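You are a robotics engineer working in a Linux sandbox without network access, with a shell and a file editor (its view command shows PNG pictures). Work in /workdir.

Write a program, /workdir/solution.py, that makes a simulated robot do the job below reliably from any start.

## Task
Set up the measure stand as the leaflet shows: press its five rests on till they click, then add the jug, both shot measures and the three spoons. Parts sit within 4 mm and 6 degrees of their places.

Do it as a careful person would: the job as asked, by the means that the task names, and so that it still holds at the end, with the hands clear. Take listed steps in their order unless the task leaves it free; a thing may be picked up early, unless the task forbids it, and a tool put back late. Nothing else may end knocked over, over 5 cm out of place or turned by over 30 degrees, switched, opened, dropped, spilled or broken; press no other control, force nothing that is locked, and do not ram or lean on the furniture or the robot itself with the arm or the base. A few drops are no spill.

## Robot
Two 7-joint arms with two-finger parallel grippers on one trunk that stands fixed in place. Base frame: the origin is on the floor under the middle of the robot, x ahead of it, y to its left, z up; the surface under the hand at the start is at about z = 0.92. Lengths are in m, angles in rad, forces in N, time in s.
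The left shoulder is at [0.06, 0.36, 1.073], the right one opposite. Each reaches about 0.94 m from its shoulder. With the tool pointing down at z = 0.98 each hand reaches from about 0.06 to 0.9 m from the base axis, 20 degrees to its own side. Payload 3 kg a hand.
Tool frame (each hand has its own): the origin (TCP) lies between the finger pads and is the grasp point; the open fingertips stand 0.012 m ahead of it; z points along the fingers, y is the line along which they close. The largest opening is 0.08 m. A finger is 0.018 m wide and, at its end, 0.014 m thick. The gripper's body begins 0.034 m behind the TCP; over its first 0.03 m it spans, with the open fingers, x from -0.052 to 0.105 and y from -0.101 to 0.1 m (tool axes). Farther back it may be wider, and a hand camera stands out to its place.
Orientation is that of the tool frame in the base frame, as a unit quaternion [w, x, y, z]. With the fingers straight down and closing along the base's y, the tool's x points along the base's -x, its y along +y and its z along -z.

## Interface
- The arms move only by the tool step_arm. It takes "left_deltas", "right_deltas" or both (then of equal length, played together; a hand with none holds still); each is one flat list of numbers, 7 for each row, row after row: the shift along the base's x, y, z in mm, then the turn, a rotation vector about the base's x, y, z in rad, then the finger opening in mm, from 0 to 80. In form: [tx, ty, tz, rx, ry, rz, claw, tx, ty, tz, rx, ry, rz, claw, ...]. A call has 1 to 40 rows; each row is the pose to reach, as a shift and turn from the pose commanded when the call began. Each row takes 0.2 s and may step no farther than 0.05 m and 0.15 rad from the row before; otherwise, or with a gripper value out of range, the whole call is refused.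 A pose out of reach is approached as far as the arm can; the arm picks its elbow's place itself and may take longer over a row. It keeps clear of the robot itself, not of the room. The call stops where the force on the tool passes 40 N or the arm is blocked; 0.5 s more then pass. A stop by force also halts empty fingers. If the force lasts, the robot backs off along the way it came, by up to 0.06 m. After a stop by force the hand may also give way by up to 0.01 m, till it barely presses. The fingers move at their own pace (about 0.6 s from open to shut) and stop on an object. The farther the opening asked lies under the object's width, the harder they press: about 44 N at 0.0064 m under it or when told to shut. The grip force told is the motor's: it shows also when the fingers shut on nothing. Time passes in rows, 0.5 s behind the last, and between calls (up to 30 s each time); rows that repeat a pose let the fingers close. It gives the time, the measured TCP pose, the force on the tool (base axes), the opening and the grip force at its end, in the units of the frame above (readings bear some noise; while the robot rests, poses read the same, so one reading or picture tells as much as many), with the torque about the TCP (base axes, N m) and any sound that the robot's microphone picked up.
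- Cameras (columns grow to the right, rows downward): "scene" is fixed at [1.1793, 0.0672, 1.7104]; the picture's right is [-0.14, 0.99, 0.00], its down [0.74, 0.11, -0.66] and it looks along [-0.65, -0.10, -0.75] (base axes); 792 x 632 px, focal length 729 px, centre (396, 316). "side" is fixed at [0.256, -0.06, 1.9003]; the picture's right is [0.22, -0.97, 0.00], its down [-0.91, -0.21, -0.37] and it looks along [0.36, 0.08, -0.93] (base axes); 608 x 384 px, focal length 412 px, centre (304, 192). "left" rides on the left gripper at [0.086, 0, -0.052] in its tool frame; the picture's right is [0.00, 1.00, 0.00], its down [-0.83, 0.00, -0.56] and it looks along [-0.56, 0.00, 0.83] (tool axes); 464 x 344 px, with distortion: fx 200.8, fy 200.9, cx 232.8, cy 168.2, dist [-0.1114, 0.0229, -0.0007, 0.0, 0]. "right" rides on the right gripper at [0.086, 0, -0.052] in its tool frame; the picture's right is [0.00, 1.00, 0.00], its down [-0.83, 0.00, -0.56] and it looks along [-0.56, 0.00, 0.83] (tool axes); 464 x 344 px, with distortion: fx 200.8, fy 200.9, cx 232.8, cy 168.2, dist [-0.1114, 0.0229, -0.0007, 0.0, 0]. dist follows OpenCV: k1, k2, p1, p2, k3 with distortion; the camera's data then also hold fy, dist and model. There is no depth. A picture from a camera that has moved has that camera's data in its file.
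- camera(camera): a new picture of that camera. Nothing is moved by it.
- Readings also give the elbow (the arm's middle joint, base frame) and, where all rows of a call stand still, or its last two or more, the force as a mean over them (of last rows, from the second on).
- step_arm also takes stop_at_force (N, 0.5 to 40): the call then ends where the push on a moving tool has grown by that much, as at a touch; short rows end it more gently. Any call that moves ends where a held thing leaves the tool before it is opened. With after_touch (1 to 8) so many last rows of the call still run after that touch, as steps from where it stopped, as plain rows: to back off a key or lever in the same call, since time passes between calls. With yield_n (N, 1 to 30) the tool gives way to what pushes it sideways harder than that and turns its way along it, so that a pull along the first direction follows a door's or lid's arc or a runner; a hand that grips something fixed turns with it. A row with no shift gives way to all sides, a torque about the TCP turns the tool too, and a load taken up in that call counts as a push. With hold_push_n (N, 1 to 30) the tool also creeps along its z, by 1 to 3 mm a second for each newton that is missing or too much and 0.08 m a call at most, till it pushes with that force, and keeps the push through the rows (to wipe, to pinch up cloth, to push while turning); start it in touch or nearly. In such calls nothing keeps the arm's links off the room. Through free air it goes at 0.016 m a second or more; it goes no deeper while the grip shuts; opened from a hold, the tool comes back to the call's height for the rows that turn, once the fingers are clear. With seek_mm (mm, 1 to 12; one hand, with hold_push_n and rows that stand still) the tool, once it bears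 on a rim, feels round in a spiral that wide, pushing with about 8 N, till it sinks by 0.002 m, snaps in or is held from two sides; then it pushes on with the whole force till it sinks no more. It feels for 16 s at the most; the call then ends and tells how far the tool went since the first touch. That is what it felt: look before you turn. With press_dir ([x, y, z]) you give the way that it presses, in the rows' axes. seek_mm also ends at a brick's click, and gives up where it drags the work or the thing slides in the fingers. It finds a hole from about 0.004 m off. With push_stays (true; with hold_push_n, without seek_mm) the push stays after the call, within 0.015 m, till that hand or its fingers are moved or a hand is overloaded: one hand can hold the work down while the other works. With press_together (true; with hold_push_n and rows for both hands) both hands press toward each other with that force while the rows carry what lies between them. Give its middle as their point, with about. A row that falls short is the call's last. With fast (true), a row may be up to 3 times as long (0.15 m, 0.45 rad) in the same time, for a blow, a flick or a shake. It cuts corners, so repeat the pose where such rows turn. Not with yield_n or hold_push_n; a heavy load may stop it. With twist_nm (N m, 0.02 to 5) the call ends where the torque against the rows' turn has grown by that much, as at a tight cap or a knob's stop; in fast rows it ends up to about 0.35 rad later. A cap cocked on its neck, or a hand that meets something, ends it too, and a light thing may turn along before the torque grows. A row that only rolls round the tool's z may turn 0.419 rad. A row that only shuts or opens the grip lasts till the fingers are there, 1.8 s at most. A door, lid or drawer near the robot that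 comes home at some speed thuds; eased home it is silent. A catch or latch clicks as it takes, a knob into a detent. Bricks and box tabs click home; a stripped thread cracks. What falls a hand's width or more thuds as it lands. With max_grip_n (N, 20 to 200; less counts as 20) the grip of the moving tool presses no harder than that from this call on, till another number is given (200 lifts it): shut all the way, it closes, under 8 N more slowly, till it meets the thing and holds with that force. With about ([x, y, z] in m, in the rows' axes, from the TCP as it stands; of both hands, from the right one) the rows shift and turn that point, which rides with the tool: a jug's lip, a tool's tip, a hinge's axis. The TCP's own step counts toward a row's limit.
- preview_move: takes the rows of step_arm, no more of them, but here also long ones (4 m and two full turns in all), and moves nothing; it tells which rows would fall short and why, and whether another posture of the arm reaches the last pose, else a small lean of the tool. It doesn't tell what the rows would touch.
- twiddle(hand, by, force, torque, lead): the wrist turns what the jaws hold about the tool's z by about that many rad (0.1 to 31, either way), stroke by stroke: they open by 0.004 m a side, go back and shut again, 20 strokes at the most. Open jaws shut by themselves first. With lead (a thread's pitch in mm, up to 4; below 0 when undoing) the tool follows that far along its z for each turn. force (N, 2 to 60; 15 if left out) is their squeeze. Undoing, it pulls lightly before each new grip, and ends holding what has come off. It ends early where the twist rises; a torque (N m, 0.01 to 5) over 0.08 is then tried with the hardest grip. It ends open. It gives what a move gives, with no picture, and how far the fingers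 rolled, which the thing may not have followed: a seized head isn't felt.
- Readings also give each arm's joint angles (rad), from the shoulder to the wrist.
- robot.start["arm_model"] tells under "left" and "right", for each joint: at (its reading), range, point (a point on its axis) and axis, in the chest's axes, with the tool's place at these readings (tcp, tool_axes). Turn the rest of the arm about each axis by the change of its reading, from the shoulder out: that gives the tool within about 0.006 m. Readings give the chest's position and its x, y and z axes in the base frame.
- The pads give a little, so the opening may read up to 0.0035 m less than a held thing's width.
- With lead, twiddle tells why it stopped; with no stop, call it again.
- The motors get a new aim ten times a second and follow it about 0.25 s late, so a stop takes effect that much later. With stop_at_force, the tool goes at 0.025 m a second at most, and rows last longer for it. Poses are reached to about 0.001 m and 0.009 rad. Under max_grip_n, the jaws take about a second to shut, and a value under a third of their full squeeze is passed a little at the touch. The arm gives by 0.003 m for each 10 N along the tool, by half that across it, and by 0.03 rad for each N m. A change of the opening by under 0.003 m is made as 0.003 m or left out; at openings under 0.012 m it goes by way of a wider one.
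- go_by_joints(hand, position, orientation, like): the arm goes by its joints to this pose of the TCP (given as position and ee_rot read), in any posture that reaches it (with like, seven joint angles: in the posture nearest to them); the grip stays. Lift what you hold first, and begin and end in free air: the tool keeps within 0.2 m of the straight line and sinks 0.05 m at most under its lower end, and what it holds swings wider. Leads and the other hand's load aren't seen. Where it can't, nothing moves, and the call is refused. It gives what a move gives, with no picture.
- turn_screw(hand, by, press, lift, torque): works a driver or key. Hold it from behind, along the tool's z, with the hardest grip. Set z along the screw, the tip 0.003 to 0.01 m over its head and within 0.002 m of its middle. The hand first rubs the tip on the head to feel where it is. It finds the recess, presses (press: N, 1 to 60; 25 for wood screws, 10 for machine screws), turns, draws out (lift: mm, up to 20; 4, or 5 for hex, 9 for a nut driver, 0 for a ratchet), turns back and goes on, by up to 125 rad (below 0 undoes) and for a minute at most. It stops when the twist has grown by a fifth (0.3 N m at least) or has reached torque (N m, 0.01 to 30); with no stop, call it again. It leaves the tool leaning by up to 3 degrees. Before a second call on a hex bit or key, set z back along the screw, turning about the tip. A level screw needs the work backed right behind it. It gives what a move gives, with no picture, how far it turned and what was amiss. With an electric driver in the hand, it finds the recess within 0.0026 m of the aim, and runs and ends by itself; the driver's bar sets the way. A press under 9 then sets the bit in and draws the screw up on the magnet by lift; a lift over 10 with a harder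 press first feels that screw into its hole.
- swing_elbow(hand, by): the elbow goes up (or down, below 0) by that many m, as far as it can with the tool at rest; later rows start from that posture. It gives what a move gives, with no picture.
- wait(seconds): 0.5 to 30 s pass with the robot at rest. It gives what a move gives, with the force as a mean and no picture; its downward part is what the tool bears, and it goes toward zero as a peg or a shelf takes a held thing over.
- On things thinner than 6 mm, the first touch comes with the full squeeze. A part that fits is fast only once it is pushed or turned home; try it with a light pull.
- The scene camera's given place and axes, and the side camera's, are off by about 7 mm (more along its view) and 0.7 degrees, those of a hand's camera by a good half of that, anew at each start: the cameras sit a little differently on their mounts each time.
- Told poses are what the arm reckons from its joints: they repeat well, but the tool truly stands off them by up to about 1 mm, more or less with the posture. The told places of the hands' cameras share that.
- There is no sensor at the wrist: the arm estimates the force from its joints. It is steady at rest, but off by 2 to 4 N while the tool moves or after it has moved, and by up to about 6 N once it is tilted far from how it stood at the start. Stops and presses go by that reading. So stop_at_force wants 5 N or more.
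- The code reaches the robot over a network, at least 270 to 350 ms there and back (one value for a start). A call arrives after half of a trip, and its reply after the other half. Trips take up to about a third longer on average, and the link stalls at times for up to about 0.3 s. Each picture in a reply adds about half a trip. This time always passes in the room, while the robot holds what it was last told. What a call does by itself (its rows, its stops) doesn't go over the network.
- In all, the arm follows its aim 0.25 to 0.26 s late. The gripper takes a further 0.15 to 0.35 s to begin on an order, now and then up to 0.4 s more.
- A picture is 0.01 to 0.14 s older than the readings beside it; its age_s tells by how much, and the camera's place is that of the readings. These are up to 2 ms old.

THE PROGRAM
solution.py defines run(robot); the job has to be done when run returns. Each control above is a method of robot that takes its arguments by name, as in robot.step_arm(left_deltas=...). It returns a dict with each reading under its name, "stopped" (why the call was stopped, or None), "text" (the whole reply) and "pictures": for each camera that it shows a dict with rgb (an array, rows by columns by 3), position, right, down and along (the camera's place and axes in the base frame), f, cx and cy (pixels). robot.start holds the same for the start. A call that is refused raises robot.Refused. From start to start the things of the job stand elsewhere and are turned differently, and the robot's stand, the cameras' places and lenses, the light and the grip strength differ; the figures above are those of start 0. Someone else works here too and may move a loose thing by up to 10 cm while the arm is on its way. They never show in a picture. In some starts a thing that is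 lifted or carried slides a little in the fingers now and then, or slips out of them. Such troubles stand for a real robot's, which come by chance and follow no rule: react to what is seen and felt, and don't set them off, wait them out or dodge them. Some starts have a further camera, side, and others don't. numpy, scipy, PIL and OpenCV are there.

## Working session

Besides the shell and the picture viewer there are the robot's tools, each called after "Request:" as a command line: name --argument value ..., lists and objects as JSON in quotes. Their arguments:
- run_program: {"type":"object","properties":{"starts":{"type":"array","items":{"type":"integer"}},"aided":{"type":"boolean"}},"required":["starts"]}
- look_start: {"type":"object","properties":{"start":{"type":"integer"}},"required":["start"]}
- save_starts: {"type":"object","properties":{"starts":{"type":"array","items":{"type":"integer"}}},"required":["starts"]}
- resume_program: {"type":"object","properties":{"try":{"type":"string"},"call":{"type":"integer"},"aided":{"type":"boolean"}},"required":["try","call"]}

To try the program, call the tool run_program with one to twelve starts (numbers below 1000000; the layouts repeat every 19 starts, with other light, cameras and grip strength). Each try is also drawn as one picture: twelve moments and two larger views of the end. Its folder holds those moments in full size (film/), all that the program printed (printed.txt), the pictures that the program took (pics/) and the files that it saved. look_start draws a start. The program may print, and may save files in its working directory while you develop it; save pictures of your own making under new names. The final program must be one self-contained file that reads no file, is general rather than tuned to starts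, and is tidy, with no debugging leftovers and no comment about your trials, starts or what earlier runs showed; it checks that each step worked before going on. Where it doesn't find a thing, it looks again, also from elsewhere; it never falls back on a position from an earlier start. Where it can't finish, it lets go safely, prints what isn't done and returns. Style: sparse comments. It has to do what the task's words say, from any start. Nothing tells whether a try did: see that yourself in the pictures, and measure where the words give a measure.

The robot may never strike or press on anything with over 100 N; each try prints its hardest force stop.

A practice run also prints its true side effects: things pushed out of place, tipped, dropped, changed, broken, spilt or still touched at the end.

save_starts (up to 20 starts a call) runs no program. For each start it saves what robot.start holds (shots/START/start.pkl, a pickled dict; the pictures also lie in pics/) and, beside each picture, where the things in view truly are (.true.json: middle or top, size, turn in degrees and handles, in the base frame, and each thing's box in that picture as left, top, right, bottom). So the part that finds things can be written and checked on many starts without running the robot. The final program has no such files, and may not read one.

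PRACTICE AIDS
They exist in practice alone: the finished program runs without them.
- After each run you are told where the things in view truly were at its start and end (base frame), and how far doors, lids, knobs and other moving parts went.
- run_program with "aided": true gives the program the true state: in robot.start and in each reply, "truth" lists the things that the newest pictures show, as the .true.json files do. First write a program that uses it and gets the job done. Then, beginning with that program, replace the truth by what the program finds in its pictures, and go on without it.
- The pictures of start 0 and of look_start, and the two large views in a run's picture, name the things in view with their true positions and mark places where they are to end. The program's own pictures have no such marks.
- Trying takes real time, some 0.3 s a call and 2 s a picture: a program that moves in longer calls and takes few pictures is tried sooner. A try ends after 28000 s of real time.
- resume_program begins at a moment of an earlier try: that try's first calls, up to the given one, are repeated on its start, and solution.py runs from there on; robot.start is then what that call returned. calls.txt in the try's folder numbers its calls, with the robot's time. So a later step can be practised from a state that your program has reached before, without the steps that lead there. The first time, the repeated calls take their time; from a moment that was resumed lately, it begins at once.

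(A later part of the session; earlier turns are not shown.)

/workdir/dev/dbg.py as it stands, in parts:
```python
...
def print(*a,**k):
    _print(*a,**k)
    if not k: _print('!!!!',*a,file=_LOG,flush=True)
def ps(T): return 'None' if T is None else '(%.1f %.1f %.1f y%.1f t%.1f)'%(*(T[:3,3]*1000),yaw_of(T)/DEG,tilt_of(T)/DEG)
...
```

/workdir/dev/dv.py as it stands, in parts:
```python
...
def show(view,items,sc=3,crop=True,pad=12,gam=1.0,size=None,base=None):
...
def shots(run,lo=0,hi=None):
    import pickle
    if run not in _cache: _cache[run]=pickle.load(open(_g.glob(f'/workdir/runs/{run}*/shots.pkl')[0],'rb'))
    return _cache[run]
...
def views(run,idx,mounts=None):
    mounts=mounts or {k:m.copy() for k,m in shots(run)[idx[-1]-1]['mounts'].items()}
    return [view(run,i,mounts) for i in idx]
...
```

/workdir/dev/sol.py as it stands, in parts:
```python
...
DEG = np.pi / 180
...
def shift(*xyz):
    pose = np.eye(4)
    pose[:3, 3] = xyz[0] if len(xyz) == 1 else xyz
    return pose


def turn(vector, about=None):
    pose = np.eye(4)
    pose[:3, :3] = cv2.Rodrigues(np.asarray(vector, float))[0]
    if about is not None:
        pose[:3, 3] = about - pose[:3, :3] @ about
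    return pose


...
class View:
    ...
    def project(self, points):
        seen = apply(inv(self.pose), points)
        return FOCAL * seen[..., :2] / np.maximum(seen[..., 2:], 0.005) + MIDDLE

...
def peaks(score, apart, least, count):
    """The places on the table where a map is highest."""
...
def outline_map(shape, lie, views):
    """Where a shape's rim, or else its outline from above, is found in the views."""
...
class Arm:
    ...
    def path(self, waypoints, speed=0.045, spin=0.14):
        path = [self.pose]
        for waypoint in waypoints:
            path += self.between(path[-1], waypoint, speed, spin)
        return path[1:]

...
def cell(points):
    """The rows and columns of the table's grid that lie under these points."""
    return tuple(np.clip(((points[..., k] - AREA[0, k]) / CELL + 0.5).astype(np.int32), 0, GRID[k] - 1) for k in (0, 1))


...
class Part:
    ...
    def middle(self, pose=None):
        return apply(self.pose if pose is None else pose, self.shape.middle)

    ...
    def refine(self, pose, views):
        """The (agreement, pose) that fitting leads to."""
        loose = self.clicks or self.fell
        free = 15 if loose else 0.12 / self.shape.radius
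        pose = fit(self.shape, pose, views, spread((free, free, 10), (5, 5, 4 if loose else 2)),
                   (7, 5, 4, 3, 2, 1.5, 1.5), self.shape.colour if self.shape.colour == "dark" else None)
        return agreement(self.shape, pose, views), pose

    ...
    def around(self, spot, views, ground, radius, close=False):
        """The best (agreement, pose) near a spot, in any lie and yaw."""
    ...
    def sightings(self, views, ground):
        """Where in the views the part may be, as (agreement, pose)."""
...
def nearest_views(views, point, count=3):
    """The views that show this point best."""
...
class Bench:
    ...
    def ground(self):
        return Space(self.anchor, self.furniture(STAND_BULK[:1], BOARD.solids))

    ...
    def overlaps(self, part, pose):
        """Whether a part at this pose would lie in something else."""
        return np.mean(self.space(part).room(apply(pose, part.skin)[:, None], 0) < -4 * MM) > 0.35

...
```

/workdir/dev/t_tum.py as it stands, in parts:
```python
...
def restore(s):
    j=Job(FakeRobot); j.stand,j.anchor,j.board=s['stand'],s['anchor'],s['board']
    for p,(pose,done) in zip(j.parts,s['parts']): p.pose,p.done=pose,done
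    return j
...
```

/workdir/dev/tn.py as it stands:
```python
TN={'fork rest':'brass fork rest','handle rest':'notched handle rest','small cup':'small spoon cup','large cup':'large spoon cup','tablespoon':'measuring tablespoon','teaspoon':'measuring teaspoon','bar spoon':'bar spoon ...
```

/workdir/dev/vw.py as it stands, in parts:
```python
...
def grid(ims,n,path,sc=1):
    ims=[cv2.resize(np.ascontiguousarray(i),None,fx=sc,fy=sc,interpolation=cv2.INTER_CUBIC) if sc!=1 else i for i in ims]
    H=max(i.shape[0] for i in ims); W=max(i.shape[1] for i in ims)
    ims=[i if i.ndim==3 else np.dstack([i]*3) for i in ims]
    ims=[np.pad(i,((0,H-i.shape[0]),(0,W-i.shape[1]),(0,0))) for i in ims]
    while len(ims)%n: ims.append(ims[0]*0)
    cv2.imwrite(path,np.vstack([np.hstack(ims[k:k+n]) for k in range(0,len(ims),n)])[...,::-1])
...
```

```bash
cd /workdir && export OMP_NUM_THREADS=1 && cat > /tmp/t1.py <<'E'
import sys; sys.path.insert(0,'/workdir/dev')
from t_tum import *
run='027_start149'
S=shots(run)
print([(i+1,s['tag']) for i,s in enumerate(S[:62])])
idx=[i+1 for i,s in enumerate(S) if s['tag']=='take_stock']
V=views(run,idx); j=restore(S[idx[-1]+3]); part=j.parts[6]
tr=np.array([0.567,0.213,0.923])
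m=outline_map(part.shape,part.lies[0],V)*j.ground().open
P=peaks(m,0.02,0.06,14)
for p in P: print(p.round(3),'%.3f'%m[cell(p)],'d %.0f'%(np.linalg.norm((p-tr)[:2])*1000))
NV=nearest_views(V,tr,6)
ims=[]
for v in NV:
    u=v.project(tr[None])[0].astype(int); im=(np.clip(v.rgb*.85,0,1)*255).astype('uint8')
    im=np.pad(im,((70,70),(70,70),(0,0)))[u[1]:u[1]+140,u[0]:u[0]+140]; ims.append(cv2.resize(im,None,fx=3,fy=3,interpolation=cv2.INTER_CUBIC))
grid(ims,3,'/workdir/v/a.png',1)
E
python3 /tmp/t1.py
```

```text
[(1, 'find_stand'), (2, 'find_stand'), (3, 'find_stand'), (4, 'find_stand'), (5, 'find_stand'), (6, 'find_stand'), (7, 'find_stand'), (8, 'find_stand'), (9, 'find_stand'), (10, 'find_stand'), (11, 'find_stand'), (12, 'find_stand'), (13, 'take_stock'), (14, 'take_stock'), (15, 'take_stock'), (16, 'take_stock'), (17, 'take_stock'), (18, 'take_stock'), (19, 'take_stock'), (20, 'take_stock'), (21, 'take_stock'), (22, 'take_stock'), (23, 'take_stock'), (24, 'take_stock'), (25, 'take_stock'), (26, 'take_stock'), (27, 'consider:teaspoon'), (28, 'consider:teaspoon'), (29, 'consider:teaspoon'), (30, 'find_missing:teaspoon'), (31, 'find_missing:teaspoon'), (32, 'find_missing:teaspoon'), (33, 'find_missing:teaspoon'), (34, 'find_missing:teaspoon'), (35, 'find_missing:teaspoon'), (36, 'find_missing:teaspoon'), (37, 'find_missing:teaspoon'), (38, 'find_missing:teaspoon'), (39, 'find_missing:teaspoon'), (40, 'find_missing:teaspoon'), (41, 'find_missing:teaspoon'), (42, 'find_missing:teaspoon'), (43, 'find_missing:teaspoon'), (44, 'find_missing:teaspoon'), (45, 'find_missing:teaspoon'), (46, 'find_missing:teaspoon'), (47, 'find_missing:teaspoon'), (48, 'find_missing:teaspoon'), (49, 'find_missing:teaspoon'), (50, 'find_missing:teaspoon'), (51, 'find_missing:teaspoon'), (52, 'find_missing:teaspoon'),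 (53, 'find_missing:teaspoon'), (54, 'find_missing:teaspoon'), (55, 'find_missing:teaspoon'), (56, 'find_missing:teaspoon'), (57, 'consider:teaspoon'), (58, 'consider:teaspoon'), (59, 'consider:teaspoon'), (60, 'consider:teaspoon'), (61, 'consider:teaspoon'), (62, 'consider:teaspoon')]
[ 0.684 -0.006  0.92 ] 0.374 d 248
[0.732 0.03  0.92 ] 0.363 d 246
[0.582 0.18  0.92 ] 0.353 d 36
[0.688 0.25  0.92 ] 0.338 d 127
[ 0.512 -0.156  0.92 ] 0.325 d 373
[ 0.452 -0.2    0.92 ] 0.323 d 429
[ 0.498 -0.242  0.92 ] 0.290 d 460
[ 0.514 -0.034  0.92 ] 0.279 d 253
[0.742 0.156 0.92 ] 0.240 d 184
[ 0.52 -0.08  0.92] 0.233 d 297
[ 0.508 -0.102  0.92 ] 0.233 d 320
[ 0.582 -0.112  0.92 ] 0.228 d 325
[0.514 0.01  0.92 ] 0.228 d 210
[ 0.534 -0.476  0.92 ] 0.226 d 690Traceback (most recent call last):
  File "/tmp/t1.py", line 16, in <module>
    im=np.pad(im,((70,70),(70,70),(0,0)))[u[1]:u[1]+140,u[0]:u[0]+140]; ims.append(cv2.resize(im,None,fx=3,fy=3,interpolation=cv2.INTER_CUBIC))
                                                                                   ~~~~~~~~~~^^^^^^^^^^^^^^^^^^^^^^^^^^^^^^^^^^^^^^^^^^^^^^^^^
cv2.error: OpenCV(4.12.0) /io/opencv/modules/imgproc/src/resize.cpp:4208: error: (-215:Assertion failed) !ssize.empty() in function 'resize'
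```

View /workdir/v/a.png

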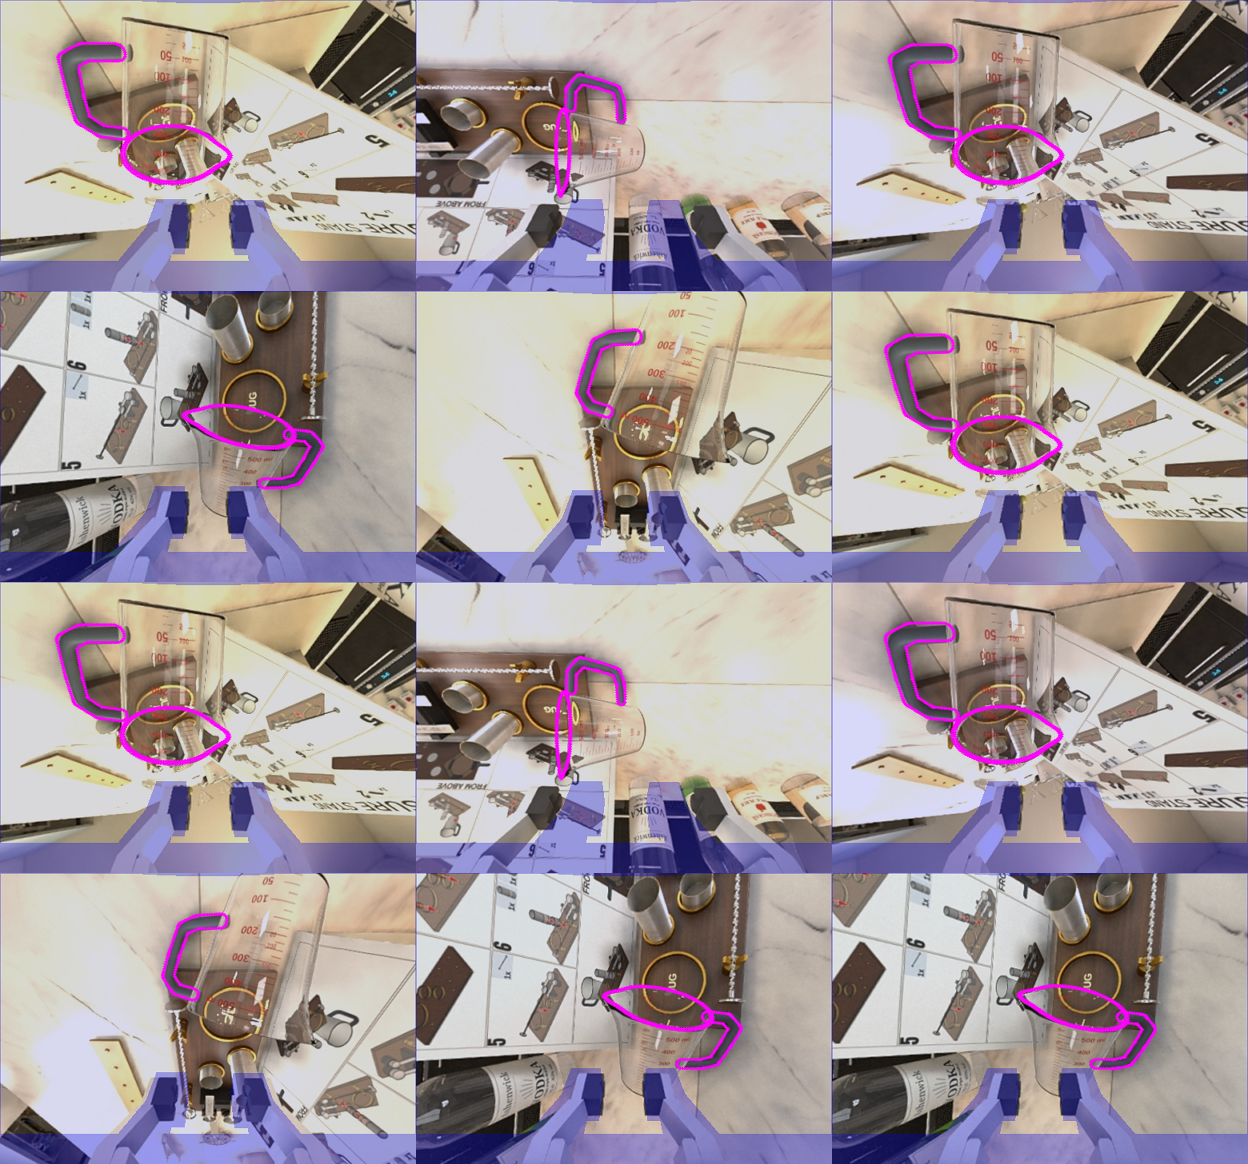

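```bash
cd /workdir && export OMP_NUM_THREADS=1 && cat > /tmp/t1.py <<'E'
import sys; sys.path.insert(0,'/workdir/dev')
from t_tum import *
run='027_start149'
S=shots(run)
tr=np.array([0.567,0.213,0.923]); ims=[]
for idx in (list(range(13,27)),list(range(30,57))):
    V=views(run,idx); j=restore(S[idx[-1]+2]); part=j.parts[6]; part.pose=None
    for sc,p in part.sightings(V,j.ground()):
        print('%.2f'%sc,ps(p),'d %.0f'%(np.linalg.norm((part.middle(p)-tr)[:2])*1000),j.overlaps(part,p))
    NV=nearest_views(V,np.array([.582,.18,.92]),3)
    sc,p=part.around(np.array([.582,.18,.92]),NV,j.ground(),0.006)
    t=shift(.582,.18,.92)@turn(Z*21*DEG)@part.lies[0]; s2,p2=part.refine(t,NV); print('around %.2f'%sc,ps(p),'truth %.2f'%s2,ps(p2),j.overlaps(part,p2))
    ims+=[show(v,[(part.shape,p)],size=(440,400),pad=35) for v in NV]
    print([(q.name,q.pose is not None and q.middle().round(3).tolist()) for q in j.parts])
grid(ims,3,'/workdir/v/a.png',1)
E
python3 /tmp/t1.py
```

```text
0.36 [680.2 -12.5 935.2] yaw -76.2 tilt 11.4 d 263 False
0.41 [734.5  28.9 922.3] yaw -20.1 tilt 9.2 d 235 True
0.79 [580.3 180.4 921.5] yaw 20.5 tilt 8.9 d 1 True
0.52 [689.8 248.1 919. ] yaw 25.1 tilt 6.7 d 127 True
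0.37 [ 513.  -155.1  929.6] yaw -23.3 tilt 8.8 d 338 True
0.26 [ 450.8 -198.   919.5] yaw -148.7 tilt 8.6 d 452 True
around 0.79 [580.3 180.4 921.5] yaw 20.5 tilt 8.9 truth 0.79 [580.3 180.2 921.6] yaw 20.5 tilt 8.9 True
[('fork rest', [0.513, -0.034, 0.948]), ('fork rest', [0.513, 0.011, 0.948]), ('handle rest', [0.478, -0.215, 0.932]), ('small cup', [0.512, -0.15, 0.938]), ('large cup', [0.512, -0.09, 0.937]), ('tablespoon', [0.672, 0.28, 0.924]), ('teaspoon', False), ('bar spoon', [0.58, 0.059, 0.931]), ('single measure', [0.751, 0.333, 0.934]), ('double measure', [0.508, 0.092, 0.958]), ('jug', [0.676, 0.472, 0.975])]
0.48 [730.4  31.9 929.3] yaw -19.8 tilt 8.6 d 229 False
0.82 [580.6 180.5 922. ] yaw 21.3 tilt 9.6 d 1 True
0.43 [681.2 -12.8 933.8] yaw -23.4 tilt 8.0 d 232 False
0.00 [ 325.8 -624.9  920.7] yaw -163.2 tilt 8.9 d 902 False
0.54 [689.5 246.7 922.6] yaw 24.8 tilt 8.4 d 126 True
0.00 [ 351.1 -621.7  924.6] yaw -154.1 tilt 8.9 d 890 False
around 0.82 [580.6 180.5 922. ] yaw 21.3 tilt 9.6 truth 0.80 [580.8 180.2 921.5] yaw 21.4 tilt 8.9 True
[('fork rest', [0.513, -0.034, 0.948]), ('fork rest', [0.513, 0.011, 0.948]), ('handle rest', [0.478, -0.215, 0.932]), ('small cup', [0.512, -0.15, 0.938]), ('large cup', [0.512, -0.09, 0.937]), ('tablespoon', [0.672, 0.28, 0.924]), ('teaspoon', False), ('bar spoon', [0.58, 0.059, 0.931]), ('single measure', [0.751, 0.333, 0.934]), ('double measure', [0.508, 0.092, 0.958]), ('jug', [0.676, 0.472, 0.975])]
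```

View /workdir/v/a.png

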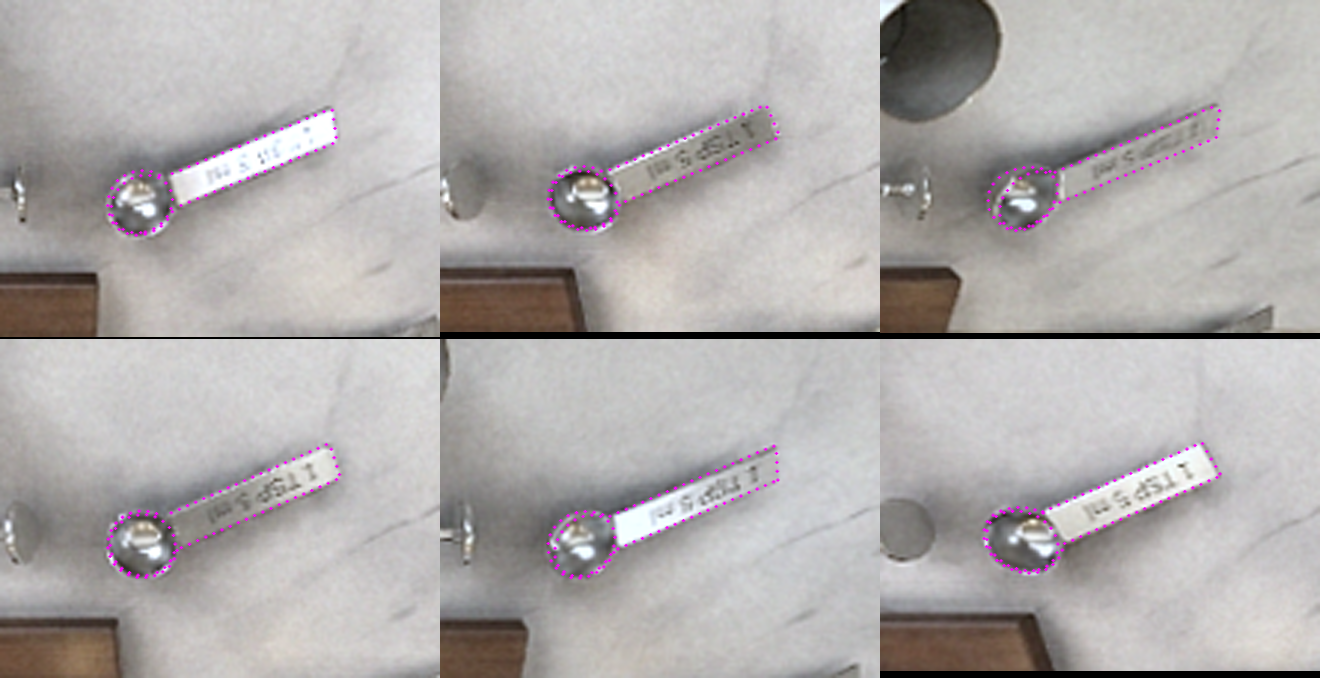

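```bash
cd /workdir && wc -l src/*.py && cat src/i_bench.py
```

```text
   119 src/a_geom.py
   146 src/b_shapes.py
   212 src/c_vision.py
   123 src/d_find.py
   165 src/e_arm.py
   115 src/f_space.py
   430 src/g_parts.py
   238 src/h_plan.py
   305 src/i_bench.py
   316 src/j_job.py
  2169 total
# ---------------------------------------------------------------- looking

CLOSE_SIGHTS = np.array([(0.04, 0.045, 0.075), (0.04, -0.045, 0.075), (-0.03, 0, 0.075)])
STAND_SIGHTS = [tool_pose((-0.07, 0, 0.15), yaw) for yaw in (-1.3, 0, 1.3)] + [
    tool_pose((-0.03, 0.07, 0.11), 0, -0.35), tool_pose((-0.03, -0.05, 0.12), 0, 0, -0.3)]


class Bench:
    """What is known of the counter, and the moves and looks that keep it up to date."""

    def __init__(self, robot):
        self.rig = Rig(robot)
        self.arms = list(self.rig.arms.values())
        self.parts = make_parts()
        self.anchor = self.stand = self.board = None
        self.stand_lost, self.moves = False, 0

    def known(self, *without):
        return [part for part in self.parts if part not in without and part.pose is not None]

    def furniture(self, stand=STAND_BULK, board=BOARD.bulk):
        placed = ((self.stand, stand), (self.board, board))
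        return [apply(pose, solid) for pose, solids in placed if pose is not None for solid in solids]

    def solids(self, *without):
        return [solid for part in self.known(*without) for solid in part.solids()]

    def ground(self):
        return Space(self.anchor, self.furniture(STAND_BULK[:1], BOARD.solids))

    def space(self, *without):
        return Space(self.anchor, self.furniture() + self.solids(*without))

    def headroom(self):
        """The space for looking round: a part that has gone missing may stand anywhere."""
        missing = [part for part in self.parts if part.last_pose is not None or part.searches]
        tops = [max(apply(lie, part.shape.corners)[:, 2].max() for lie in part.possible_lies()) / MM for part in missing]
        ghosts = [apply(self.anchor, box((-900, 900), (-900, 900), (STAND_TOP + top,))) for top in tops]
        return Space(self.anchor, self.furniture() + self.solids() + ghosts)

    def travel(self, arm, goal, space, opening=0.08, load=None):
        way = space.route(arm, arm.pose, goal, load)
        stopped = distance(arm.pose, way[0])[0] > 2 * MM and arm.move(way[0], speed=0.025)["stopped"]
        if not stopped:
            arm.opening = opening
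            stopped = arm.move(*way[1:], way[-1], goal)["stopped"]
        gone, turned = distance(arm.pose, goal)
        if stopped or gone > 0.01 or turned > 0.1:
            raise Trouble(stopped or f"the {arm.hand} arm fell short")

    def park(self, arm):
        if distance(arm.pose, arm.parking)[0] < 0.03:
            return
        if self.anchor is None:
            arm.move(arm.parking)
        else:
            self.travel(arm, arm.parking, self.headroom())

    def get_ready(self, arm, limit=1.4):
        """Parks the other arm; unwinds this one if its upper arm has rolled over."""
        self.park(next(other for other in self.arms if other is not arm))
        if abs(arm.reading("joint angles")[2]) > limit:
            self.park(arm)
            arm.unwind()

    def views_from(self, arm, poses):
        self.get_ready(arm)
        space, views = self.headroom(), []
        for pose in poses:
            try:
                self.travel(arm, space.above(pose), space)
            except Trouble as trouble:
                print(f"On the way to a viewpoint: {trouble}")
            views.append(self.rig.look(arm.hand))
        return views

    def vantage(self, arm, point, sights, lean=0.0):
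        """Tool poses at these offsets from a point, leant as far as the arm's reach asks; or None."""
        space, bearing = self.headroom(), np.arctan2(*(point - arm.shoulder)[1::-1])
        for yaw, pitch in ((0, lean), (0, 0), (bearing, -0.2), (bearing, -0.4), (bearing, -0.6), (bearing, 0.3)):
            frame = shift(point) @ turn(Z * yaw) @ turn(Y * pitch)
            poses = [space.above(frame @ shift(sight) @ DOWN) for sight in sights]
            if arm.reaches(np.array(poses)).all():
                return poses
        return None

    def close_views(self, arm, point, scale):
        poses = self.vantage(arm, point, CLOSE_SIGHTS * scale + np.array([-0.086, 0, 0.052]) * (scale - 1))
        return self.views_from(arm, poses) if poses else []

    def unhidden(self, views, part):
        """The views less what taller parts in front of this one cover."""
        top = apply(part.pose, part.shape.corners)[:, 2].max()
        taller = [solid for solid in self.solids(part) if solid[:, 2].max() > top + 0.012]

        def nearer(eye):
            return [s for s in taller if np.linalg.norm(s.mean(0) - eye) < np.linalg.norm(part.middle() - eye)]

        views = [view.without(nearer(view.pose[:3, 3])) for view in views]
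        return self.unexplained(views, part) if part.fell else views

    def unexplained(self, views, part):
        """The views less the edges of the stand, the board and the other parts."""
        outlines = [(STAND, self.stand), (BOARD, self.board), *((one.shape, one.pose) for one in self.known(part))]
        outlines = [(shape, pose) for shape, pose in outlines if pose is not None]
        return [view.without([], outlines, None if part.shape.colour == "brass" else "brass") for view in views]

    def nearest_arm(self, point):
        return min(self.arms, key=lambda arm: np.linalg.norm(point - arm.shoulder + Y * 0.05))

    def stand_views(self, arm):
        poses = [self.stand @ shift(Y * 0.03 * arm.side) @ sight for sight in STAND_SIGHTS]
        for pose in poses:
            while arm.stretch(pose) > 0.93:
                pose[:2, 3] += 0.01 * unit(arm.shoulder - pose[:3, 3])[:2]
        return self.views_from(arm, poses)

    def find_stand(self, arm, calibrate=False):
        self.get_ready(arm)
        for x, y in ((0.55, 0.08 * arm.side), (0.55, -0.1 * arm.side), (0.45, 0), (0.6, 0.2 * arm.side)):
            overview, settled = tool_pose([x, y, 1.18], 0, 0.1), self.anchor is not None
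            if settled:
                views = self.views_from(arm, [overview])
            else:
                arm.move(overview)
                views = [self.rig.look(arm.hand)]
            rough = find_slab(STAND, "walnut", views)
            if rough is None:
                continue
            self.move_stand(rough)
            self.anchor = self.anchor if settled else rough
            views += self.stand_views(arm)
            score, stand = fit_stand(rough, [view.without(self.solids()) for view in views], calibrate)
            if score > (0.6 if calibrate else 0.4):
                self.move_stand(stand)
                self.anchor, self.stand_lost = self.anchor if settled else stand, False
                return
            if calibrate:
                self.rig.mounts[arm.hand] = np.eye(4)
            self.anchor = self.anchor if settled else None
        raise Trouble("the stand is not to be seen")

    def move_stand(self, stand):
        for part in self.parts:
            if part.done:
                part.pose = stand @ inv(self.stand) @ part.pose
        self.stand = stand

    def follow_stand(self, views):
        """Refits the stand, which slides easily; tells whether it is still there."""
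        views = [view.without(self.solids()) for view in views]
        stand = fit(STAND, self.stand, views, spread((0.15, 0.15, 0.7), (2, 2, 0.7)), (7, 5, 3, 2, 1.5, 1.5), "dark")
        self.stand_lost = agreement(STAND, stand, views) < 0.35
        if not self.stand_lost:
            self.move_stand(stand)
        return not self.stand_lost

    def follow_board(self, views):
        """Refits the parts board, which slides at a touch."""
        if self.board is not None:
            views, board = [view.without(self.solids()) for view in views], self.board.copy()
            board[2, 3] = self.stand[2, 3]
            slides = np.outer(np.arange(-0.021, 0.022, 0.003), board[:3, 0])
            board = sweep(BOARD_FACE, [board @ turn(Z * yaw * DEG) for yaw in range(-6, 7, 2)], views, slides)[0][1]
            board = fit(BOARD_FACE, board, views, spread((0.01, 0.01, 1.5), (3, 3, 0.01)), (6, 4, 3, 2), "beech")
            if agreement(BOARD_FACE, board, views) > 0.35:
                self.board = board

    def survey(self, spots):
        """Views of these spots from high up."""
        views = []
        for arm in sorted(self.arms, key=lambda arm: -distance(arm.pose, arm.parking)[0]):
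            poses = [self.vantage(arm, spot, [(0.02, 0, 0.19)], 0.15)
                     for spot in spots if self.nearest_arm(spot) is arm]
            poses, tour = [pose[0] for pose in poses if pose], [arm.pose]
            while poses:
                tour.append(poses.pop(int(np.argmin([distance(tour[-1], pose)[0] for pose in poses]))))
            if tour[1:]:
                views += self.views_from(arm, tour[1:])
        return views

    def overlaps(self, part, pose):
        """Whether a part at this pose would lie in something else."""
        return np.mean(self.space(part).room(apply(pose, part.skin)[:, None], 0) < -4 * MM) > 0.35

    def search(self, views, sure):
        """Gives missing parts the poses that fit the views best; those under sure get a close look."""
        ground, sightings = self.ground(), {}
        missing = [part for part in self.parts if part.pose is None and views]
        for part in missing:
            if part.name not in sightings:
                sightings[part.name] = part.sightings(self.unexplained(views, part) if part.fell else views, ground)
        ranked = [(score + part.distinctness, score, part, pose)
                  for part in missing for score, pose in sightings[part.name]]
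        for _, score, part, pose in sorted(ranked, key=first, reverse=True):
            if part.pose is None and score > 0.25 and not self.overlaps(part, pose):
                if score < sure:
                    self.consider(part, pose)
                else:
                    part.pose = pose

    def spots(self, rows, start=-0.29):
        return [apply(self.anchor, [x, y, 0]) for x in rows for y in np.arange(start, 0.64, 0.14)]

    def take_stock(self):
        views = self.survey(self.spots((-0.19, 0.03)))
        self.board = find_slab(BOARD, "beech", views)
        self.search(views, 0.45)

    def rummage(self, part, spot):
        """Looks for a fallen part any way up, also on top of other things."""
        views = self.unexplained(self.close_views(self.nearest_arm(spot), spot + Z * 0.02, 1.3), part)
        if views:
            guess = shift(spot - part.middle(part.last_pose)) @ part.last_pose
            score, pose = part.tumbled(guess, views, self.space(), 0.05)
            if score > 0.3:
                self.consider(part, pose, anywhere=True)

    def find_missing(self, part):
        """Looks round where the part was last, then over the whole counter."""
        if part.last_pose is not None:
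            spot = np.array([*part.middle(part.last_pose)[:2], TABLE])
            part.fell |= self.on_stand(spot) or part.searches > 0
            spot[:2] += np.random.uniform(-0.03, 0.03, 2) * min(part.searches, 1)
            self.search(self.survey(list(spot + circle(65, 0, n=4))), 1)
            if part.pose is None and part.fell:
                self.rummage(part, spot)
        if part.pose is None and (part.misses or not part.hunches):
            views = self.survey(self.spots((-0.33, -0.17, 0), np.random.uniform(-0.5, -0.36)))
            if self.follow_stand(views):
                self.search(views, 1)
        if part.pose is None and part.hunches:
            part.pose = max(part.hunches, key=first)[1]
        elif part.pose is None:
            part.searches, part.misses = part.searches + 1, []
        part.hunches = []

    def lose(self, part):
        part.last_pose, part.pose, part.seen_by, part.done = part.pose, None, [], False

    def on_stand(self, point):
        return bool(np.abs(apply(inv(self.stand), point)[:2] / (0.1, 0.2)).max() < 1)

    def scrutinize(self, part, arm):
        """Looks at a part from close by: (agreement, pose, views)."""
        scale = np.clip(part.shape.radius / 0.045, 1, 1.6) if part.shape.radius > 0.06 else 1.1
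        views = self.close_views(arm, part.middle(), scale)
        if not views:
            return 0, part.pose, views
        if self.on_stand(part.middle()):
            self.follow_stand(views)
        ground = self.ground()
        score, pose = part.locate(self.unhidden(views, part), ground, self.space(part))
        middle = part.middle(pose)
        possible = ground.height(middle) < 0.028 if part.clicks else ground.open[cell(middle)]
        dark_on_dark = part.fell and part.shape.colour == "black" and self.on_stand(middle)
        return (score + 0.12 * dark_on_dark) * possible - part.doubt(pose), pose, views

    def accept(self, part, pose, arm, views):
        part.pose, part.seen_by, part.checked = pose, [*part.seen_by, arm], self.moves
        part.last_pose, part.searches, part.hunches = None, 0, []
        if part.clicks:
            self.follow_board(views)

    def examine(self, part, arm):
        """Finds a part's exact pose; it counts as missing if it is not there."""
        score, pose, views = self.scrutinize(part, arm)
        if score < part.least:
            return self.lose(part)
        self.accept(part, pose, arm, views)
        self.follow_neighbours(part, views)

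    def consider(self, part, pose, anywhere=False):
        """Checks a sighting of a missing part. For one that fell, a middling match is only kept in mind."""
        part.pose, arm = pose, self.nearest_arm(part.middle(pose))
        score, pose, views = self.scrutinize(part, arm)
        part.pose = None
        if score >= part.least and (anywhere or not self.overlaps(part, pose)):
            if part.fell and score < part.least + 0.2:
                part.hunches.append((score, pose))
            else:
                self.accept(part, pose, arm, views)

    def follow_neighbours(self, part, views):
        for other in self.known(part):
            if other.done and other.clicks:
                continue
            showing = [view for view in self.unhidden(views, other) if other.shows_in(view, 0.7)]
            if len(showing) > 1 and other.done:
                self.recheck(other, showing, 0.2, 2.2)
            elif len(showing) > 1:
                score, pose = other.refine(other.pose, showing)
                if score > other.least and not other.seen_by:
                    other.pose = pose
                elif score < 0.15:
                    self.lose(other)

    def recheck(self, part, views, least, allowance):
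        """Takes a placed part up again if it no longer seems to be in its place."""
        if part.checked < self.moves:
            score, pose = part.refine(part.pose, views)
            if score < least or not part.in_place(pose, self.stand, allowance):
                part.done, part.seen_by = False, []
```

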